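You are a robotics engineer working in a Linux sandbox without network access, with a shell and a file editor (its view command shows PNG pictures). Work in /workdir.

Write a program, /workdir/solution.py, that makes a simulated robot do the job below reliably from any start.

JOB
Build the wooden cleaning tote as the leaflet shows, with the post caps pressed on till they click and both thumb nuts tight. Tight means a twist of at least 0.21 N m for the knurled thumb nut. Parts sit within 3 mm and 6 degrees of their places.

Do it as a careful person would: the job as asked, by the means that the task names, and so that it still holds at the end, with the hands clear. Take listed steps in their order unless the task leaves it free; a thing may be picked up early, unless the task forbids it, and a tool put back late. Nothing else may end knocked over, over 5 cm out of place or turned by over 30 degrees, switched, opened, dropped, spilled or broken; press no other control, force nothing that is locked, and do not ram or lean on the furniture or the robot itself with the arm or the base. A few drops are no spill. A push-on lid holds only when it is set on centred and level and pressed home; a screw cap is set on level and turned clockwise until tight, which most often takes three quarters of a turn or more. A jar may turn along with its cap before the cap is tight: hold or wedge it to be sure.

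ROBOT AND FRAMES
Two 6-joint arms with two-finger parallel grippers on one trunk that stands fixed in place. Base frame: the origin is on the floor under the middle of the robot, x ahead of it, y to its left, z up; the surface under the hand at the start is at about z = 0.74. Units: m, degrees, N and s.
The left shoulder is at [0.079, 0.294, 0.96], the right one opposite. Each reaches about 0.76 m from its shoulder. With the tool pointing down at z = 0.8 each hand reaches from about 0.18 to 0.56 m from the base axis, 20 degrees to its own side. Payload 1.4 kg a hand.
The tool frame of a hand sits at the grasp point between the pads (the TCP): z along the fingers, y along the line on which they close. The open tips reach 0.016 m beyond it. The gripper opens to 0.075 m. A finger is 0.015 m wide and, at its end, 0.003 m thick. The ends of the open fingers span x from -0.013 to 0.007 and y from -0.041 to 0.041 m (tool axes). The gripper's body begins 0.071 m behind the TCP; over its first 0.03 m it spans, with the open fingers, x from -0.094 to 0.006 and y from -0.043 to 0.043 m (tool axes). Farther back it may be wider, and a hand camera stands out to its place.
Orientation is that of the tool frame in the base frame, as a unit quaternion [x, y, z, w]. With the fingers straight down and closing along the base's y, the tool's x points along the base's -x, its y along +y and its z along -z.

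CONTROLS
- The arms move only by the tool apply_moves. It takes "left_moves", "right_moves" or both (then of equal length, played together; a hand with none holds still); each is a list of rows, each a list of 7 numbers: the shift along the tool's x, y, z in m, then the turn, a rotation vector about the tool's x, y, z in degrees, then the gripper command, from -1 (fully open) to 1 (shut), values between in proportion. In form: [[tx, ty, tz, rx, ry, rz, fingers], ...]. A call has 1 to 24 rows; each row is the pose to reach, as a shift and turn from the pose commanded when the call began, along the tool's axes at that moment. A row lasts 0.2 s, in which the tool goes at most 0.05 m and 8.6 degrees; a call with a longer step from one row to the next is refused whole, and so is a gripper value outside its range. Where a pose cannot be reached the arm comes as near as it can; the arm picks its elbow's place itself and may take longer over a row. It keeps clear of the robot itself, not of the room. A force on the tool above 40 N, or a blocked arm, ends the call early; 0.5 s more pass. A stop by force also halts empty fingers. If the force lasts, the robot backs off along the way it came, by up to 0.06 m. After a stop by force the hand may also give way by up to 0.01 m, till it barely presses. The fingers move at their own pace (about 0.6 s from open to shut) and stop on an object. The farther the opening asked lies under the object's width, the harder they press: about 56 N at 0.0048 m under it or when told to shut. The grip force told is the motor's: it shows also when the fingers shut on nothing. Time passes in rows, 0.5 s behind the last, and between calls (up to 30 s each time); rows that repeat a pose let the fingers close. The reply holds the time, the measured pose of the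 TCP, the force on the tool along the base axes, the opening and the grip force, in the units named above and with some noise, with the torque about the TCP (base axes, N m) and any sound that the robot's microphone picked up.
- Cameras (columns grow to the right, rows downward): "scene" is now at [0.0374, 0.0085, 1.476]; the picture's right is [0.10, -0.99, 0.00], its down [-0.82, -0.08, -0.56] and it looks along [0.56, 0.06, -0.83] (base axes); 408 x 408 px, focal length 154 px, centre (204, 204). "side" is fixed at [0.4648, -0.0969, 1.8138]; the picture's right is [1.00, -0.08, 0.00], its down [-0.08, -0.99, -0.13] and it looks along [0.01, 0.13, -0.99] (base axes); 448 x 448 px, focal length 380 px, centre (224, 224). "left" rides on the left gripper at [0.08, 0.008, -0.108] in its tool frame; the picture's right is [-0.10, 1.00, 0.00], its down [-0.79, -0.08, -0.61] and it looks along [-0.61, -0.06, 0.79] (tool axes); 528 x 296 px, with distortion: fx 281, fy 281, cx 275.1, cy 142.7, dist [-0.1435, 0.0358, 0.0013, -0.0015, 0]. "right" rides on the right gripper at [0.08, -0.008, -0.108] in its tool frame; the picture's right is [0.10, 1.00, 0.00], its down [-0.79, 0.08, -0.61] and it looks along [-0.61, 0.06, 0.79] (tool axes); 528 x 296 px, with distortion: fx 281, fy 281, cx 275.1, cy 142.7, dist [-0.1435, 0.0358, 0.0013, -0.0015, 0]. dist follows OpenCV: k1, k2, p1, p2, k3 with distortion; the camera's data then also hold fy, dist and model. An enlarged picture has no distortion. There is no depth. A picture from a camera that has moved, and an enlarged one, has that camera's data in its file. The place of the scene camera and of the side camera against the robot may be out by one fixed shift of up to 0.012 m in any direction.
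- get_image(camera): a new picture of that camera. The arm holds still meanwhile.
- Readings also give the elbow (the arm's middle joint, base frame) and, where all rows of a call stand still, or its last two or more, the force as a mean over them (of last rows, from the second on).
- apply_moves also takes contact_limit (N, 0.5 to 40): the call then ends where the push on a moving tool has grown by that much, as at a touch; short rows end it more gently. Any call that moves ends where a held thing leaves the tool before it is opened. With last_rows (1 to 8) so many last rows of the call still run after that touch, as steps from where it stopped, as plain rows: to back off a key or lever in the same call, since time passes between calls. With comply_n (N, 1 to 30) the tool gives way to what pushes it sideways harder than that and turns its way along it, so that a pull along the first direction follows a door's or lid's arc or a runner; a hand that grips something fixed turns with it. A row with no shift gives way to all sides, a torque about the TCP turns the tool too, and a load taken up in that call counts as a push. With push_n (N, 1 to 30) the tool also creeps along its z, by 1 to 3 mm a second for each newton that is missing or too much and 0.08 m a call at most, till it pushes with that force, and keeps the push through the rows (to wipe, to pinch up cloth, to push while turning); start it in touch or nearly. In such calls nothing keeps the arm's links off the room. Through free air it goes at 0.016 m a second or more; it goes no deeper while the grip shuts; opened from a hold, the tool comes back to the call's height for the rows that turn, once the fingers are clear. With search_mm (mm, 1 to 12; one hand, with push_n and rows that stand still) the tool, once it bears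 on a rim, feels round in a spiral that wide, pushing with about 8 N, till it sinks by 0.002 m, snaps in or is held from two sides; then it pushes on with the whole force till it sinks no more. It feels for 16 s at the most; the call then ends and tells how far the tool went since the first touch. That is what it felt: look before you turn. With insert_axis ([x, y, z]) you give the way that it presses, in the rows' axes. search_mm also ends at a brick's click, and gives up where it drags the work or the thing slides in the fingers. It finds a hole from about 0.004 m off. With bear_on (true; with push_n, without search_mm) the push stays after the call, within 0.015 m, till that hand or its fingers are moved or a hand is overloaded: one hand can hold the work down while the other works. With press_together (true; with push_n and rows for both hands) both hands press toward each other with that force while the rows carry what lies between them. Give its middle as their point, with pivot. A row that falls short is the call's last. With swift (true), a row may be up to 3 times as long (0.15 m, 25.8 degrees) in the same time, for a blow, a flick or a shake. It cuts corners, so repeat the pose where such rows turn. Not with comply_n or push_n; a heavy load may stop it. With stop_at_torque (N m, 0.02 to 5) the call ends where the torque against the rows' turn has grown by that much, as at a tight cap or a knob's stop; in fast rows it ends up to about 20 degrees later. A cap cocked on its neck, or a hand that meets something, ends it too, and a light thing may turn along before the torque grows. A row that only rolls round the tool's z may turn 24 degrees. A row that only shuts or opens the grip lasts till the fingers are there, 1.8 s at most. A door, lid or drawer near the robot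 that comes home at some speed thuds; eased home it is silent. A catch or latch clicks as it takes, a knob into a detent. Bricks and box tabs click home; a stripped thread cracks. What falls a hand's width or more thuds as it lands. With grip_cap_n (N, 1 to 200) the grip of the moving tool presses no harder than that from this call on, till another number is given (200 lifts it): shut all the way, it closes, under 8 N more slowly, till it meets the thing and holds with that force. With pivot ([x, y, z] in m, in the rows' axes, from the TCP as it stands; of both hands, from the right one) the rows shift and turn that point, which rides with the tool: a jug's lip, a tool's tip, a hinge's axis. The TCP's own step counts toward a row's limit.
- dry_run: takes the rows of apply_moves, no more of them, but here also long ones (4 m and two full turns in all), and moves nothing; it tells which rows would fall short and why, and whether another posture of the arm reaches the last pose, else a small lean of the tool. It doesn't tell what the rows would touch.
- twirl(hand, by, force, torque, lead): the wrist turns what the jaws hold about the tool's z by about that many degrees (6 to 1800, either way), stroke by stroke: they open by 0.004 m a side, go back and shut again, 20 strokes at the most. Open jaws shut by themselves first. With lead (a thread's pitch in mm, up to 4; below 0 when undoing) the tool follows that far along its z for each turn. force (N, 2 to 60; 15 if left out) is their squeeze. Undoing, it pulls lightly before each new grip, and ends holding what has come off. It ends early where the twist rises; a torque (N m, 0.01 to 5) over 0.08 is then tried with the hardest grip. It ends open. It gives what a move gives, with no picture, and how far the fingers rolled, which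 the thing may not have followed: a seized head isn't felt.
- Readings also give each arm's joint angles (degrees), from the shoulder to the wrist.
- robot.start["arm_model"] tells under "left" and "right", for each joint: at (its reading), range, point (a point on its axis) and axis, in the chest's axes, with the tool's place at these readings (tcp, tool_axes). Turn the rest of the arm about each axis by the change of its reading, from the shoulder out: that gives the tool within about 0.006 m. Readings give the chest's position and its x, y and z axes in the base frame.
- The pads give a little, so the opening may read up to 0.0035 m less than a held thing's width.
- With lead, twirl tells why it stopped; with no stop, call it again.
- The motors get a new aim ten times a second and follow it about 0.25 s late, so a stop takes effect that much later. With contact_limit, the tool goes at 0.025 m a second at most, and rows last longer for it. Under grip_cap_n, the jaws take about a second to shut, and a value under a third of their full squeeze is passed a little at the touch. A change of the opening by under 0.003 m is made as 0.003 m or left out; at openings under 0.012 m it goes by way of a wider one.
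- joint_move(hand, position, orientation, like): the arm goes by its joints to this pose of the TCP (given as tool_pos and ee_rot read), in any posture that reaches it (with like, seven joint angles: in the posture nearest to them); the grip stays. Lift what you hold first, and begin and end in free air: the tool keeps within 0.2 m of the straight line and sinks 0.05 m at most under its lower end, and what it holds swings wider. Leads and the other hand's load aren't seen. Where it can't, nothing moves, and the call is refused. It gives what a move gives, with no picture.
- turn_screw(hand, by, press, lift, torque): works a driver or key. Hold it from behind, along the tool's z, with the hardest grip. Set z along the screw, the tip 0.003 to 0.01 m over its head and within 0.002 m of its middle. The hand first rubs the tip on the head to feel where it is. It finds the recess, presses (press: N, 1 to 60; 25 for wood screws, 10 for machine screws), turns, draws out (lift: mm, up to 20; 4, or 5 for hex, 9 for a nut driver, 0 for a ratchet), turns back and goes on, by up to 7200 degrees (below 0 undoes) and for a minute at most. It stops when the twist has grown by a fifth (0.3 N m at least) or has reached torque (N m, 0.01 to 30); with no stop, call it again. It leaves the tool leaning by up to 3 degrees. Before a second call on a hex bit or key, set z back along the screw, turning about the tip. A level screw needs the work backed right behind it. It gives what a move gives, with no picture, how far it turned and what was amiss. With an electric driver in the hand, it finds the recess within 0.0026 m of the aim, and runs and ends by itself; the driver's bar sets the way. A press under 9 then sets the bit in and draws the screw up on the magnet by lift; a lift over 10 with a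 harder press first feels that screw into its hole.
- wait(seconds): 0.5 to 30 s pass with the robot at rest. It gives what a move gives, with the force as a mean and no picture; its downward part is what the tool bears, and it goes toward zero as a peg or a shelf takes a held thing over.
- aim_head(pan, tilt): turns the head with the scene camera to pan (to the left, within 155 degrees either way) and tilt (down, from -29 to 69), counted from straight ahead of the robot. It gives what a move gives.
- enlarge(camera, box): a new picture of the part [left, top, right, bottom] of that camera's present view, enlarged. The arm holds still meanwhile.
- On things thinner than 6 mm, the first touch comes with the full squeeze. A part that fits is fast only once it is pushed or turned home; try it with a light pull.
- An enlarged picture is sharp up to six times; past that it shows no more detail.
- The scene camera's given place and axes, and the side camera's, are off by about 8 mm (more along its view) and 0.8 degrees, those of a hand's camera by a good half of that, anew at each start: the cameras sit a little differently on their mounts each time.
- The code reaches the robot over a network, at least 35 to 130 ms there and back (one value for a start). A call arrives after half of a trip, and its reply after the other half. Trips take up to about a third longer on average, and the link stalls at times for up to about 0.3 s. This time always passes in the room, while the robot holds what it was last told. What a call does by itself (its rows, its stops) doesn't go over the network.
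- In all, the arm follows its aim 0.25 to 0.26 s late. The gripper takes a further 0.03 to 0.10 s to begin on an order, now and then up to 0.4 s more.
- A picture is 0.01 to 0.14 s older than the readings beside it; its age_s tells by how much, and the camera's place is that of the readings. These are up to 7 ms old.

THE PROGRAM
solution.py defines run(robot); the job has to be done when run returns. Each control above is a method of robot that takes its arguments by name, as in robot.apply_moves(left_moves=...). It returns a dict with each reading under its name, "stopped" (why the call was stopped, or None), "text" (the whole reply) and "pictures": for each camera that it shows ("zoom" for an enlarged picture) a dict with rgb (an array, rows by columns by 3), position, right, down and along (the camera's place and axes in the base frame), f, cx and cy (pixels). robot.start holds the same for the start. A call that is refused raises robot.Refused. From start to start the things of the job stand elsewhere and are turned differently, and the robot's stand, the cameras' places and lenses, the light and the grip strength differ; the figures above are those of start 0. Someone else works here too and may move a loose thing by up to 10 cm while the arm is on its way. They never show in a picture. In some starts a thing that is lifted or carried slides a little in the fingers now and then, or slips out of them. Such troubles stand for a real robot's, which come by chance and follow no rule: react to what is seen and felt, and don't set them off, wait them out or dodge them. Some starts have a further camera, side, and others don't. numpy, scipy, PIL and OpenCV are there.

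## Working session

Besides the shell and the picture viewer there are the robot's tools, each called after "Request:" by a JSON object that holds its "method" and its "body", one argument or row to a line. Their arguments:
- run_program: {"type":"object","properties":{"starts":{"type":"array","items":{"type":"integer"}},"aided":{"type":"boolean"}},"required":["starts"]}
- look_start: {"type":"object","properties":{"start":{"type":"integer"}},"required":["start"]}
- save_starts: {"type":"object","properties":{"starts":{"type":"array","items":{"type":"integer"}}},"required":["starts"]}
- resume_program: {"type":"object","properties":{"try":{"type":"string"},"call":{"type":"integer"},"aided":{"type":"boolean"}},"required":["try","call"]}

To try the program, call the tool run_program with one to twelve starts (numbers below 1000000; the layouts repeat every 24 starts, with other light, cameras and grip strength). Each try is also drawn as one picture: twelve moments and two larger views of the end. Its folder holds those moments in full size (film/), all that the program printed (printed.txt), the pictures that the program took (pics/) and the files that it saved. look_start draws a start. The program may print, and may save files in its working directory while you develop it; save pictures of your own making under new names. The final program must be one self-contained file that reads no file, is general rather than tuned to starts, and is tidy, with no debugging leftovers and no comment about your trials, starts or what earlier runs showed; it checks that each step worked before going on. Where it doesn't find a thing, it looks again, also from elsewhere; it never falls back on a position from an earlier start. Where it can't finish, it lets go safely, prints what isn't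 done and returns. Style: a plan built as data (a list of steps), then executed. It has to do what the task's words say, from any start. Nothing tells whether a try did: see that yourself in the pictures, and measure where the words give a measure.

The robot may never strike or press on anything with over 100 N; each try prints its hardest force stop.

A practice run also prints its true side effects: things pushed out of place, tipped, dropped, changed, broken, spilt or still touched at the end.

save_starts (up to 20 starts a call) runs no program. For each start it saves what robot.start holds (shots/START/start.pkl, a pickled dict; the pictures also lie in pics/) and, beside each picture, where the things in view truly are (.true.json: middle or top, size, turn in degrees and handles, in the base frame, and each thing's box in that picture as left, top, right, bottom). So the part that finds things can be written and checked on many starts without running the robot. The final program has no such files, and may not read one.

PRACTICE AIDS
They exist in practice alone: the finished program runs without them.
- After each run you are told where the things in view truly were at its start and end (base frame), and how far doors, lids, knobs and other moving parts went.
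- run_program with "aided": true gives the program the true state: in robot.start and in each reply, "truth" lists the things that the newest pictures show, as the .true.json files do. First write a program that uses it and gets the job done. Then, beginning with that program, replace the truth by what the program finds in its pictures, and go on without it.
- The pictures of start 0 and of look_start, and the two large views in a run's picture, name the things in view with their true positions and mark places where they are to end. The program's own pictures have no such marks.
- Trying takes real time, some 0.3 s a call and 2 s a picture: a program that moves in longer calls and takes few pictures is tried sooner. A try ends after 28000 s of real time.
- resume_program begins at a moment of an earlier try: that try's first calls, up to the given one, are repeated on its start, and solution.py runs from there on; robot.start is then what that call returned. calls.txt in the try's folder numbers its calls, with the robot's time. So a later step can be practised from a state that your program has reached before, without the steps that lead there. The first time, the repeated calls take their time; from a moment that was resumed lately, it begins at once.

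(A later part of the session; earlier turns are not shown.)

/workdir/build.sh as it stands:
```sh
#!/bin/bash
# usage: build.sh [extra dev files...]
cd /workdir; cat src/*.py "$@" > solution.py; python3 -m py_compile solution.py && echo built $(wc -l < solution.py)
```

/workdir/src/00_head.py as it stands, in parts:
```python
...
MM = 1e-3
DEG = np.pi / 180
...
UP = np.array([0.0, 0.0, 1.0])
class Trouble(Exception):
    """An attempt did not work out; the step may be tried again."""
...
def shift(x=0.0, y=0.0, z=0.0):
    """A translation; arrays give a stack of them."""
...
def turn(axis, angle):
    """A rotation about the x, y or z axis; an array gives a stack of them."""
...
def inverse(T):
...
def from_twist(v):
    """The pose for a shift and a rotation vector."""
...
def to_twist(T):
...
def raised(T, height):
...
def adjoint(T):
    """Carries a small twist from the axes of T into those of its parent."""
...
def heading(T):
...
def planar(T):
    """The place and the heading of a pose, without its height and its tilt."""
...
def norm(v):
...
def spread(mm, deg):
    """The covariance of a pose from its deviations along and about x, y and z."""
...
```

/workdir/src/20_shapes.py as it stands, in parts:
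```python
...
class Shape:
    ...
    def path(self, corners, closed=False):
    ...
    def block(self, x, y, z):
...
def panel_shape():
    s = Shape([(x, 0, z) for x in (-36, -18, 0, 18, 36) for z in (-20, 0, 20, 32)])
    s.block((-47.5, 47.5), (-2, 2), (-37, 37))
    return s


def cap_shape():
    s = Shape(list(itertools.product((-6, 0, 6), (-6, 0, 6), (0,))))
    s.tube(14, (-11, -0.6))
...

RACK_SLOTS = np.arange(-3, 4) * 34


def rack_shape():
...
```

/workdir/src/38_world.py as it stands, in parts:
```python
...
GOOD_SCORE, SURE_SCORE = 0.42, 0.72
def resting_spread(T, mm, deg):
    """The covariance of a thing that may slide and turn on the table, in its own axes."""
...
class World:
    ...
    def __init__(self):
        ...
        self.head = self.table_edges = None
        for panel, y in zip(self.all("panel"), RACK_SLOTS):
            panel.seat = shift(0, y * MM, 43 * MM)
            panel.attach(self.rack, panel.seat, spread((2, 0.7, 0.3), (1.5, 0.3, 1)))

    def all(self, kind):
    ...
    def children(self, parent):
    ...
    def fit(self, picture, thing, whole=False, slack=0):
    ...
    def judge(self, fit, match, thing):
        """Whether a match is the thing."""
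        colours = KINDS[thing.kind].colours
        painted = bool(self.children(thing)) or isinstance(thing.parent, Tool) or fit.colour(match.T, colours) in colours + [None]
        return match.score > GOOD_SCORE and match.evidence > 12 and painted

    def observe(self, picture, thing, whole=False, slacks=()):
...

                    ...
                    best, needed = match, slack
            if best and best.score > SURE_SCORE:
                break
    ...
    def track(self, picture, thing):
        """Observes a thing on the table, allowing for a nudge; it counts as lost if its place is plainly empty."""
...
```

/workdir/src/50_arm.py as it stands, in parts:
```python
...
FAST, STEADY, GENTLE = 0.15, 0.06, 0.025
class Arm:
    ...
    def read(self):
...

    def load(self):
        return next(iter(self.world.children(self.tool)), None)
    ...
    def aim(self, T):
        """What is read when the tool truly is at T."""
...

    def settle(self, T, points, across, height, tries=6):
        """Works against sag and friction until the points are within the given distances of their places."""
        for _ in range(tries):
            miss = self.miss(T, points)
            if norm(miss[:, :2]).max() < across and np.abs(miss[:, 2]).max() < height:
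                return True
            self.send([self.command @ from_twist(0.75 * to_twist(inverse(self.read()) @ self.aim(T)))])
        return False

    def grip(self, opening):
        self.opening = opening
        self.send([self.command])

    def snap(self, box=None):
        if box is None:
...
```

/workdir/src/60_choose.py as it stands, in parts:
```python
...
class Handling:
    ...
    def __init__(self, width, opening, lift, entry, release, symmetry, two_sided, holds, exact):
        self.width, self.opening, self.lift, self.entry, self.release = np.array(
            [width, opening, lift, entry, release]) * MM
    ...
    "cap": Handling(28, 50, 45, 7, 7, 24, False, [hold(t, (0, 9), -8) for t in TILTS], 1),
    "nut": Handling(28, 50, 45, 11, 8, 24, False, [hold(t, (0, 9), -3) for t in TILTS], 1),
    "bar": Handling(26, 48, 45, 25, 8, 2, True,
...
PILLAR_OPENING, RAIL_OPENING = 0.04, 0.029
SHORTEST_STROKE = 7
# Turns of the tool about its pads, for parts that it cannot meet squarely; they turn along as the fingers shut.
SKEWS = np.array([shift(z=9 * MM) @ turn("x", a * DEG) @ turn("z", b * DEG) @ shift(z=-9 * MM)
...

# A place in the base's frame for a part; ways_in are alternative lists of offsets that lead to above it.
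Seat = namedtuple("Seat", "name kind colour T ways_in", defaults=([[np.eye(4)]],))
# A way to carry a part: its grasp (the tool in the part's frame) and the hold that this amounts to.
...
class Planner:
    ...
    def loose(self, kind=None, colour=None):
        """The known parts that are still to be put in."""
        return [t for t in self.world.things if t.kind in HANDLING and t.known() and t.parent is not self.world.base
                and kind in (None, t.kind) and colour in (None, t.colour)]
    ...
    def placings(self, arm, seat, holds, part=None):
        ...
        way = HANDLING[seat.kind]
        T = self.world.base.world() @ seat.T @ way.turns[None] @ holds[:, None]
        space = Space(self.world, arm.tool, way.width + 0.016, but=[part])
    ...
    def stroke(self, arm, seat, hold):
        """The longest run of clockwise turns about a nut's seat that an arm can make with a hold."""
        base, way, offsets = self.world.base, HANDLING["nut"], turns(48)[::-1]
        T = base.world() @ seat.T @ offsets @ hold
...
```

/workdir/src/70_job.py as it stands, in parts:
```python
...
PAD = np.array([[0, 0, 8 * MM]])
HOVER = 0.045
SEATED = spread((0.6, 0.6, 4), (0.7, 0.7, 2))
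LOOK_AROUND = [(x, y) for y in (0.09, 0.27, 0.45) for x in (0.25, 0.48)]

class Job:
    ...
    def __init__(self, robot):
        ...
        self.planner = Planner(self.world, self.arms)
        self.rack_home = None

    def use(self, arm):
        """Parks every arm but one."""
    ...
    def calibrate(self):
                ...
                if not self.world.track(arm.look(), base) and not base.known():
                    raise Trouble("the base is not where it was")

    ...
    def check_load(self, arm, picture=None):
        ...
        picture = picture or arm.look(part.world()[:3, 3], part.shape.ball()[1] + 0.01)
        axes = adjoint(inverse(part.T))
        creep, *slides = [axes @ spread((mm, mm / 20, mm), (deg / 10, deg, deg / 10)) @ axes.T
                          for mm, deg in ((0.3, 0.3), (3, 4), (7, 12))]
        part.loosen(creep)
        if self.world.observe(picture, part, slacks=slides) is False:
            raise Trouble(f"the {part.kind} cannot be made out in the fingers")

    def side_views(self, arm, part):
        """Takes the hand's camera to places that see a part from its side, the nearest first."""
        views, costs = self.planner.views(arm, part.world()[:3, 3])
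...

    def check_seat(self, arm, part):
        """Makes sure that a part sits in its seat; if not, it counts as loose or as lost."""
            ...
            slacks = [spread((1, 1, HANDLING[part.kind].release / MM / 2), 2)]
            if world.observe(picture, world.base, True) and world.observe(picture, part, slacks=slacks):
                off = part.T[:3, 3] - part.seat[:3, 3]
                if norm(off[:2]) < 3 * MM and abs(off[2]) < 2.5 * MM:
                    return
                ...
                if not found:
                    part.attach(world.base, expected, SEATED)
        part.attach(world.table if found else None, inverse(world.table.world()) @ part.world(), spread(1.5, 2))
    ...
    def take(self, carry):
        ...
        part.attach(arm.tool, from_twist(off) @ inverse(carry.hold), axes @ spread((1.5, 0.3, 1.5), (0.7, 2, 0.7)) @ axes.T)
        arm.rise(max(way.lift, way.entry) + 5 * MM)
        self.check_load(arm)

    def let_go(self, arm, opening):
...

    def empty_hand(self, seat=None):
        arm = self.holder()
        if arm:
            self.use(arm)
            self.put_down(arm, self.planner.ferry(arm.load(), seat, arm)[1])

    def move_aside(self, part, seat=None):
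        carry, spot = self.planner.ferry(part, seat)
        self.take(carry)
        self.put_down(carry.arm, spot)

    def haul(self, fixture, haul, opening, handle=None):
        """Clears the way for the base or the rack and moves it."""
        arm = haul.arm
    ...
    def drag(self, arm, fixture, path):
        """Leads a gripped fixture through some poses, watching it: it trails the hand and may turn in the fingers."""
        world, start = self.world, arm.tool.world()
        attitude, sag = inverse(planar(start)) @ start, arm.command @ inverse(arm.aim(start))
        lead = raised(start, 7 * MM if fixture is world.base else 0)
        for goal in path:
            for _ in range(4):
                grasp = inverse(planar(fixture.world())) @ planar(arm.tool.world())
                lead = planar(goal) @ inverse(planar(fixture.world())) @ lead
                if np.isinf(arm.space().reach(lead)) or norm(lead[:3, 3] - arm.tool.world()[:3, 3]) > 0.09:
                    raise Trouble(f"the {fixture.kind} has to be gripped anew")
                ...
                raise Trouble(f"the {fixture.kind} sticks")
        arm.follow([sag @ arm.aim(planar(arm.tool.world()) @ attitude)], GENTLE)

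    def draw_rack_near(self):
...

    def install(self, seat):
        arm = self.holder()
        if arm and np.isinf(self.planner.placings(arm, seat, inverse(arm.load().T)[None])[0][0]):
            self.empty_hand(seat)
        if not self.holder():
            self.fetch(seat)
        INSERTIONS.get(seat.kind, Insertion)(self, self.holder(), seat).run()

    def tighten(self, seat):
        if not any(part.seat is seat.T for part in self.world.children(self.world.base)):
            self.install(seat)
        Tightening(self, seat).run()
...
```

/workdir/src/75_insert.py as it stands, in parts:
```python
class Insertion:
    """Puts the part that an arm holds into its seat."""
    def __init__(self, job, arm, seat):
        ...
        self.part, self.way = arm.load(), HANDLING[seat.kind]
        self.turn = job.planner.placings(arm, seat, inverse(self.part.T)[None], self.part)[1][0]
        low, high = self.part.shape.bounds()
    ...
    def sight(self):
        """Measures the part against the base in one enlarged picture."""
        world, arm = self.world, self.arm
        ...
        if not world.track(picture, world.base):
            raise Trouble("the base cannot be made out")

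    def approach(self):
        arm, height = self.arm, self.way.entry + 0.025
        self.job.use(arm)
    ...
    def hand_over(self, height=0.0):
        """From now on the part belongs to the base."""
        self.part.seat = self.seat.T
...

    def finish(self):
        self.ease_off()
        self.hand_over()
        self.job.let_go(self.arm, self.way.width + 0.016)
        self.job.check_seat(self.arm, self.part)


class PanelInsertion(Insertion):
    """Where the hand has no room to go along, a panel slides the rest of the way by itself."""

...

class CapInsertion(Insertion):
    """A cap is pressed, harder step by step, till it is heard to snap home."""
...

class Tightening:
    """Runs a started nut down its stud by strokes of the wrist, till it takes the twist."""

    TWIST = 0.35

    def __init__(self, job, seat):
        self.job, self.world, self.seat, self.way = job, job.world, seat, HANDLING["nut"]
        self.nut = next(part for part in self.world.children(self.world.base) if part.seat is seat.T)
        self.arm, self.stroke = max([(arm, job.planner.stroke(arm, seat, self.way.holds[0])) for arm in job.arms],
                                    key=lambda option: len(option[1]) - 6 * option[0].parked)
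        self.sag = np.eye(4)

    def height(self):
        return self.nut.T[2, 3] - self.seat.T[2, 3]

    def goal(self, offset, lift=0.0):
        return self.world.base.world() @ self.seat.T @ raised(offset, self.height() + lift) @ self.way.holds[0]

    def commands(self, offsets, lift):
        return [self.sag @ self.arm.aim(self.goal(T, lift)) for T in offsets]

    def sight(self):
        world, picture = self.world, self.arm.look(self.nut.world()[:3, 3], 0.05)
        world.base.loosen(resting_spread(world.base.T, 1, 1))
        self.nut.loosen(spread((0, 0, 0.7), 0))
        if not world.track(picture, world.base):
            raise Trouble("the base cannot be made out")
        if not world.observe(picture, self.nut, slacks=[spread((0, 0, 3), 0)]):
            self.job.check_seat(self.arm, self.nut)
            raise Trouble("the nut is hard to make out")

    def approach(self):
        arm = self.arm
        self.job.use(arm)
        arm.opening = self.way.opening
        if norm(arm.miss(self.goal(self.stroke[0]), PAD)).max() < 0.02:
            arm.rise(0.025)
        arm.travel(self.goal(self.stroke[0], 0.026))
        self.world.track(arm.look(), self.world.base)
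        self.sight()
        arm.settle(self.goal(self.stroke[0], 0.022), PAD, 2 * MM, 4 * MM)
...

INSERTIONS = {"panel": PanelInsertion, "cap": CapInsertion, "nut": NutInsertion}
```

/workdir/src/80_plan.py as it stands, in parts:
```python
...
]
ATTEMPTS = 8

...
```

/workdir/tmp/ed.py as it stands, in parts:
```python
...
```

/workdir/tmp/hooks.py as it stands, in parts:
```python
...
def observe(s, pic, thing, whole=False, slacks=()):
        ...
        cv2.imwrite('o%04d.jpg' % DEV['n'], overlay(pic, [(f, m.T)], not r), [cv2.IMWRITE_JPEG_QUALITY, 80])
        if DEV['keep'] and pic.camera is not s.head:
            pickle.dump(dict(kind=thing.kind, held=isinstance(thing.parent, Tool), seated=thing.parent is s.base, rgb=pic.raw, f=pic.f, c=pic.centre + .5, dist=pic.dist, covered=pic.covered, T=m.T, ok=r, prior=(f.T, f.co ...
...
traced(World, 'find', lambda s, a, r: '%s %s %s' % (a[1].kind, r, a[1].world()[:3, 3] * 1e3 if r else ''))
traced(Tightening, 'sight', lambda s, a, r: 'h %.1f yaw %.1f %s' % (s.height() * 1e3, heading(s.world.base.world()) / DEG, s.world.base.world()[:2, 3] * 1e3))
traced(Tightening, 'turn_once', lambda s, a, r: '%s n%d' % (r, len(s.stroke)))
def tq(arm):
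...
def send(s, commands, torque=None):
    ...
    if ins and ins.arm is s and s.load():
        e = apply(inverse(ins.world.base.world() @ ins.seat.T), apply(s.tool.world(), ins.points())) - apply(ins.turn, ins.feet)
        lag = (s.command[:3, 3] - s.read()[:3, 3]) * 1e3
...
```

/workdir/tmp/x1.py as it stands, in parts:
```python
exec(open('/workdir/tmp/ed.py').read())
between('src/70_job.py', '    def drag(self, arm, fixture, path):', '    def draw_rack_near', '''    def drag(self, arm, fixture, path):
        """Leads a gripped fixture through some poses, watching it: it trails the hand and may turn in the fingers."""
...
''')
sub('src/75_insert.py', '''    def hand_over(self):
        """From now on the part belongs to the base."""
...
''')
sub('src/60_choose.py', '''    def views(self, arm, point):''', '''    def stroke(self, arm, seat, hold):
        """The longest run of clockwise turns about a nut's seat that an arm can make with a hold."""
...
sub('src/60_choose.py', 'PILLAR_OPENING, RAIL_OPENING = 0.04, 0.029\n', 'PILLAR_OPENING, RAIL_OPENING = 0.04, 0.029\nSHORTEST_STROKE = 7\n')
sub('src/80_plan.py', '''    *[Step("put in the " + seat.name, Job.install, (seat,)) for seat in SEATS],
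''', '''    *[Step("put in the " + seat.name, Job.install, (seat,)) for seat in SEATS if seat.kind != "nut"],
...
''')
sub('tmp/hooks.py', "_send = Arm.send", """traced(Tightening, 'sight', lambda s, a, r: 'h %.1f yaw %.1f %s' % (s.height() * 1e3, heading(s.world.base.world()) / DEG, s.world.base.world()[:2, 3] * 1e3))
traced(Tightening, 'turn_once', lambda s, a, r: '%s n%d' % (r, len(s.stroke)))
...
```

```bash
cd /workdir && cat > tmp/x2.py <<'EOF'
exec(open('/workdir/tmp/ed.py').read())
# shapes
sub('src/20_shapes.py', '''    s.block((-47.5, 47.5), (-2, 2), (-37, 37))
    return s
''', '''    s.block((-47.5, 47.5), (-2, 2), (-37, 37))
    # Seen edge on, the short edges alone tell where a panel ends; so they count several times.
    for x, z, _ in itertools.product((-47.5, 47.5), (-37, 37), range(5)):
        s.path([(x, -1.5, z), (x, 1.5, z)])
    return s
''')
# world
sub('src/38_world.py', '''        painted = bool(self.children(thing)) or isinstance(thing.parent, Tool) or fit.colour(match.T, colours) in colours + [None]
        return match.score > GOOD_SCORE and match.evidence > 12 and painted
''', '''        if isinstance(thing.parent, Tool):
            likely = thing.kind != "panel" or (inverse(fit.T) @ match.T)[2, 3] < 3 * MM
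        else:
            likely = bool(self.children(thing)) or fit.colour(match.T, colours) in colours + [None]
        return match.score > GOOD_SCORE and match.evidence > 12 and likely
''')
sub('src/38_world.py', '''        """Whether a match is the thing."""''', '''        """Whether a match is the thing: it has the colour, and a panel has not climbed in the fingers."""''')
sub('src/38_world.py', '''            if best and best.score > SURE_SCORE:''', '''            if best and best.score > (0.85 if isinstance(thing.parent, Tool) else SURE_SCORE):''')
# arm
between('src/50_arm.py', '    def settle(self, T, points', '    def grip(self', '''    def settle(self, T, points, across, height, tries=6):
        """Works against sag and friction until the points are within the given distances of their places."""
        for _ in range(tries):
            miss = self.miss(T, points)
            if norm(miss[:, :2]).max() < across and np.abs(miss[:, 2]).max() < height:
                return True
            command = self.command @ from_twist(0.75 * to_twist(inverse(self.read()) @ self.aim(T)))
            if norm(command[:3, 3] - self.read()[:3, 3] - 6 * MM * UP) > 0.022:
                self.follow([self.read()], STEADY)
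                raise Trouble("something holds the hand back")
            self.send([command])
        return False

''')
sub('src/50_arm.py', '''    def load(self):''', '''    def twist(self):
        """The torque about the vertical that resists a clockwise turn."""
        return self.reply[self.side + "_torque"][2]

    def load(self):''')
# choose
sub('src/60_choose.py', '"nut": Handling(28, 50, 45, 11, 8, 24, False, [hold(t, (0, 9), -3) for t in TILTS], 1),', '"nut": Handling(28, 50, 45, 9.5, 8, 24, False, [hold(t, (0, 9), -3) for t in TILTS], 1),')
sub('src/60_choose.py', '''# A place in the base's frame for a part; ways_in are alternative lists of offsets that lead to above it.
Seat = namedtuple("Seat", "name kind colour T ways_in", defaults=([[np.eye(4)]],))''', '''# A place for a part in the frame of a fixture; ways_in are alternative lists of offsets that lead to above it.
Seat = namedtuple("Seat", "name kind colour T ways_in fixture", defaults=([[np.eye(4)]], "base"))''')
sub('src/60_choose.py', '''        T = self.world.base.world() @ seat.T @ way.turns[None] @ holds[:, None]''', '''        T = self.world.all(seat.fixture)[0].world() @ seat.T @ way.turns[None] @ holds[:, None]''')
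sub('src/80_plan.py', '186.5', '188')
# job
between('src/70_job.py', '''        axes = adjoint(inverse(part.T))
        creep''', '    def side_views', '''        axes = adjoint(inverse(part.T))
        creep, slide, knock = [axes @ spread((across, 0.1, along), (deg / 10, deg, deg / 10)) @ axes.T
                               for across, along, deg in ((0.3, 0.3, 0.3), (0.8, 5, 2), (6, 7, 12))]
        slide += spread((0, 0, 3), 0)
        part.loosen(creep)
        if self.world.observe(picture, part, slacks=[slide] if part.kind == "panel" else [slide, knock]) is False:
            raise Trouble(f"the {part.kind} cannot be made out in the fingers")

''')
sub('src/70_job.py', '''        arm.rise(max(way.lift, way.entry) + 5 * MM)
        self.check_load(arm)
''', '''        self.tries = 0
        self.check_load(arm)
        arm.rise(max(way.lift, way.entry) + 5 * MM)
        self.check_load(arm)
''')
sub('src/70_job.py', '''        self.rack_home = None

''', '''        self.rack_home, self.tries = None, 0

''')
between('src/70_job.py', '    def empty_hand(self, seat=None):', '    def move_aside', '''    def empty_hand(self, seat=None):
        """A held panel goes back into the rack, any other part onto the table."""
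        arm = self.holder()
        if arm and arm.load().kind == "panel":
            taken = [panel.seat for panel in self.world.children(self.world.rack)]
            slots = [slot for slot in SLOTS if not any(T is slot.T for T in taken)]
            holds = inverse(arm.load().T)[None]
            Shelving(self, arm, min(slots, key=lambda slot: self.planner.placings(arm, slot, holds)[0][0])).run()
        elif arm:
            self.use(arm)
            self.put_down(arm, self.planner.ferry(arm.load(), seat, arm)[1])

''')
between('src/70_job.py', '''        world, start = self.world, arm.tool.world()
        attitude''', '''        for goal in path:''', '''        world, start = self.world, arm.tool.world()
        lead = raised(start, 4 * MM if fixture is world.base else 0)
        arm.settle(lead, PAD, 4 * MM, 1.5 * MM, 5)
        attitude, sag, level = inverse(planar(start)) @ start, arm.command @ inverse(arm.aim(lead)), lead[2, 3]
''')
sub('src/70_job.py', '''                lead = planar(goal) @ inverse(planar(fixture.world())) @ lead
''', '''                lead = raised(planar(goal) @ inverse(planar(fixture.world())) @ lead, level - arm.tool.world()[2, 3])
''')
sub('src/70_job.py', '''        arm.follow([sag @ arm.aim(planar(arm.tool.world()) @ attitude)], GENTLE)
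''', '''        arm.glide(planar(arm.tool.world()) @ attitude, GENTLE)
''')
between('src/70_job.py', '    def install(self, seat):', '    def tighten', '''    def install(self, seat):
        """Puts a part in; one that has twice not gone in is set down and gripped anew."""
        arm = self.holder()
        if arm and (self.tries >= 2 or np.isinf(self.planner.placings(arm, seat, inverse(arm.load().T)[None])[0][0])):
            self.empty_hand(seat)
        if not self.holder():
            self.fetch(seat)
        self.tries += 1
        INSERTIONS.get(seat.kind, Insertion)(self, self.holder(), seat).run()

''')
sub('src/70_job.py', '''            if world.observe(picture, world.base, True) and world.observe(picture, part, slacks=slacks):''', '''            if world.observe(picture, part.parent, True) and world.observe(picture, part, slacks=slacks):''')
sub('src/70_job.py', '''                    part.attach(world.base, expected, SEATED)''', '''                    part.attach(part.parent, expected, SEATED)''')
sub('src/70_job.py', 'HOVER = 0.045\n', 'HOVER = 0.045\nSLOTS = [Seat("slot", "panel", None, T, fixture="rack") for T in RACK_SEATS]\n')
sub('src/20_shapes.py', 'RACK_SLOTS = np.arange(-3, 4) * 34\n', 'RACK_SLOTS = np.arange(-3, 4) * 34\nRACK_SEATS = [shift(0, y * MM, 43 * MM) for y in RACK_SLOTS]\n')
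sub('src/38_world.py', '''        for panel, y in zip(self.all("panel"), RACK_SLOTS):
            panel.seat = shift(0, y * MM, 43 * MM)
''', '''        for panel, panel.seat in zip(self.all("panel"), RACK_SEATS):
'''.replace('for panel, panel.seat in', 'for panel, seat in') + '            panel.seat = seat\n')
# insertion
s = open('/workdir/src/75_insert.py').read()
i, j = s.index('class Insertion'), s.index('class Tightening')
body = s[i:j].replace('self.world.base', 'self.fixture').replace('world.base', 'self.fixture').replace('self.way.entry', 'self.entry')
body = body.replace('''        self.turn = job.planner.placings''', '''        self.fixture, self.entry = job.world.all(seat.fixture)[0], self.way.entry
        self.turn = job.planner.placings''')
body = body.replace('raise Trouble("the base cannot be made out")', 'raise Trouble(f"the {self.fixture.kind} cannot be made out")')
body = body.replace('raise Trouble("the base is not where it was")', 'raise Trouble(f"the {self.fixture.kind} is not where it was")')
body = body.replace('against the base in one', 'against its fixture in one').replace('belongs to the base', 'belongs to its fixture')
body = body.replace('self.entry + 3 * MM), self.points()', 'self.entry + 4 * MM), self.points()').replace('self.entry + 7 * MM', 'self.entry + 8 * MM')
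body = body.replace('class CapInsertion', '''class Shelving(Insertion):
    """Stands a panel in a slot of the rack."""

    def __init__(self, job, arm, seat):
        super().__init__(job, arm, seat)
        self.entry = 0.02

    def approach(self):
        self.job.use(self.arm)
        self.arm.travel(self.goal(self.way.lift + 0.01))
        self.sight()
        for height in (0.06, self.entry + 0.012):
            self.arm.glide(self.goal(height), GENTLE)
            self.arm.settle(self.goal(height), self.points(), 1.5 * MM, 3 * MM, 4)

    def put_in(self):
        self.lower(3 * MM, 3)
        return self.height() < 0.013

    def hand_over(self, height=0.0):
        super().hand_over()
        self.part.loosen(spread((4, 0, 0), (1, 0, 0)))


class CapInsertion''')
s = s[:i] + body + s[j:]
open('/workdir/src/75_insert.py', 'w').write(s)
between('src/75_insert.py', 'class Tightening', 'INSERTIONS = ', '''class Tightening:
    """Runs a started nut down its stud by strokes of the wrist, till it takes the twist."""

    PITCH, STOP, PROOF = 1.25 * MM, 0.3, 0.42

    def __init__(self, job, seat):
        self.job, self.world, self.seat, self.way = job, job.world, seat, HANDLING["nut"]
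        self.nut = next(part for part in self.world.children(self.world.base) if part.seat is seat.T)
        options = [(arm, T, job.planner.stroke(arm, seat, T)) for arm in job.arms for T in self.way.holds[:2]]
        self.arm, self.hold, self.stroke = max(
            options, key=lambda option: len(option[2]) - 6 * option[0].parked - 16 * tilt_cost(option[1][None])[0])
        if len(self.stroke) < SHORTEST_STROKE:
            raise Trouble("the wrist has no room to turn the nut")
        self.sag = np.eye(4)

    def height(self):
        return self.nut.T[2, 3] - self.seat.T[2, 3]

    def goal(self, offset, lift=0.0):
        return self.world.base.world() @ self.seat.T @ raised(offset, self.height() + lift) @ self.hold

    def commands(self, offsets, lift):
        return [self.sag @ self.arm.aim(self.goal(T, lift)) for T in offsets]

    def angle(self):
        """How far the hand has come in its stroke."""
        return (0.3 - heading(self.arm.tool.world() @ inverse(self.goal(self.stroke[0])))) % (2 * np.pi) - 0.3

    def sight(self):
        world, picture = self.world, self.arm.look(self.nut.world()[:3, 3], 0.05)
        world.base.loosen(resting_spread(world.base.T, 1, 1))
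        self.nut.loosen(spread((0, 0, 0.5), 0))
        if not world.track(picture, world.base):
            raise Trouble("the base cannot be made out")
        if not world.observe(picture, self.nut, slacks=[spread((0, 0, 3), 0)]):
            self.arm.rise(HOVER)
            self.job.check_seat(self.arm, self.nut, self.way.entry)
            raise Trouble("the nut is hard to make out")

    def approach(self):
        arm = self.arm
        self.job.use(arm)
        arm.opening = self.way.opening
        if norm(arm.miss(self.goal(self.stroke[0]), PAD)).max() < 0.02:
            arm.rise(0.025)
        arm.travel(self.goal(self.stroke[0], 0.026))
        self.world.track(arm.look(), self.world.base)
        self.sight()
        arm.settle(self.goal(self.stroke[0], 0.022), PAD, 2 * MM, 4 * MM)
        arm.glide(self.goal(self.stroke[0], MM), GENTLE)

    def prove(self):
        """Turns on by small steps; True once the nut is felt to bear plainly more than the twist that is asked."""
        first = self.angle()
        for angle in np.arange(first, min(first + 60 * DEG, (len(self.stroke) - 1) * STROKE_STEP), 1.5 * DEG):
            self.arm.send(self.commands([self.stroke[0] @ turn("z", -angle - 1.5 * DEG)] * 3, -3 * MM))
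            if self.arm.twist() > self.PROOF:
                return True
        return False

    def turn_once(self):
        """Grips the nut, turns it as far as the wrist goes and comes back open; True if it is tight."""
        arm, start = self.arm, self.goal(self.stroke[0])
        arm.settle(start, PAD, MM, 1.5 * MM, 3)
        self.sag = arm.command @ inverse(arm.aim(start))
        arm.grip(0)
        if not arm.holds(self.way.width):
            raise Trouble("the nut is not in the fingers")
        tight = arm.send(self.commands(self.stroke, -3 * MM), self.STOP) and self.height() < 3 * MM and self.prove()
        reached = self.stroke[0] @ turn("z", -self.angle())
        arm.send(self.commands([reached], 0))
        arm.grip(self.way.opening)
        if not tight:
            arm.send(self.commands(self.stroke[max(0, int(self.angle() / STROKE_STEP))::-1], MM))
        return tight

    def run(self):
        self.approach()
        heights, patience = [self.height()], int(3 * 2 * np.pi / (len(self.stroke) * STROKE_STEP))
        while not self.turn_once():
            self.sight()
            heights.append(self.height())
            if len(heights) > patience and heights[-patience - 1] - heights[-1] < 0.8 * self.PITCH:
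                raise Trouble("the nut does not run down its stud")
        self.arm.rise(HOVER)


''')
sub('src/60_choose.py', 'SHORTEST_STROKE = 7\n', 'STROKE_STEP, SHORTEST_STROKE = 7.5 * DEG, 6\n')
sub('src/60_choose.py', 'turns(48)[::-1]', 'turns(round(2 * np.pi / STROKE_STEP))[::-1]')
sub('src/70_job.py', '    def check_seat(self, arm, part):', '    def check_seat(self, arm, part, above=0.0):')
sub('src/70_job.py', 'and abs(off[2]) < 2.5 * MM:', 'and -2.5 * MM < off[2] < above + 2.5 * MM:')
sub('src/80_plan.py', 'ATTEMPTS = 8', 'ATTEMPTS = 12')
sub('tmp/hooks.py', "inverse(ins.world.base.world() @ ins.seat.T)", "inverse(ins.fixture.world() @ ins.seat.T)")
sub('tmp/hooks.py', "if DEV['keep'] and pic.camera is not s.head:", "if (DEV['keep'] or (thing.kind == 'panel' and isinstance(thing.parent, Tool))) and pic.camera is not s.head:")
sub('tmp/hooks.py', "traced(Tightening, 'turn_once'", "traced(Tightening, 'prove', lambda s, a, r: '%s %s' % (r, tq(s.arm)))\ntraced(Tightening, 'turn_once'")
EOF
python3 tmp/x2.py && ./build.sh tmp/hooks.py && cat > sm.sh <<'EOF'
#!/bin/bash
# summary of a run: sm.sh NNN
for d in /workdir/runs/$1_start*; do echo "== ${d##*/} $(grep END $d/out.txt | tail -1)"; grep "PRINT\|CRASH\|left the tool\|heard: [^s]" $d/out.txt | grep -v "REPLY.*torque grew" | cut -c1-130 | sed 's/  */ /g' | awk '{k=$0; sub(/^[^]]*\]/,"",k); if(k!=p) print; p=k}' | head -${2:-14}; done
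EOF
chmod +x sm.sh
```

```text
built 2307
```

```bash
cd /workdir && python3 - <<'EOF'
exec(open('/workdir/tmp/ed.py').read())
sub('src/75_insert.py', '''        self.job.let_go(self.arm, self.way.width + 0.016)
        self.job.check_seat(self.arm, self.part)
''', '''        self.job.let_go(self.arm, self.way.width + 0.016)
        self.verify()

    def verify(self):
        self.job.check_seat(self.arm, self.part)
''')
sub('src/75_insert.py', '''    def hand_over(self, height=0.0):
        super().hand_over()
        self.part.loosen(spread((4, 0, 0), (1, 0, 0)))
''', '''    def verify(self):
        self.part.loosen(spread((5, 0, 0), (1, 0, 0)))
        self.job.inspect(self.arm, self.part)
''')
sub('src/75_insert.py', '''    def finish(self):
        self.ease_off()
        self.hand_over()
        self.job.let_go(self.arm, self.way.width + 0.016)


class NutI''', '''    def verify(self):
        """The snap has told."""


class NutI''')
sub('src/75_insert.py', "self.part.attach(self.fixture, self.seat.T @ raised(self.turn, height), SEATED)", "self.part.attach(self.fixture, self.seat.T @ raised(self.turn, height), SEATED)")
EOF
./build.sh tmp/hooks.py
```

```text
built 2308
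```

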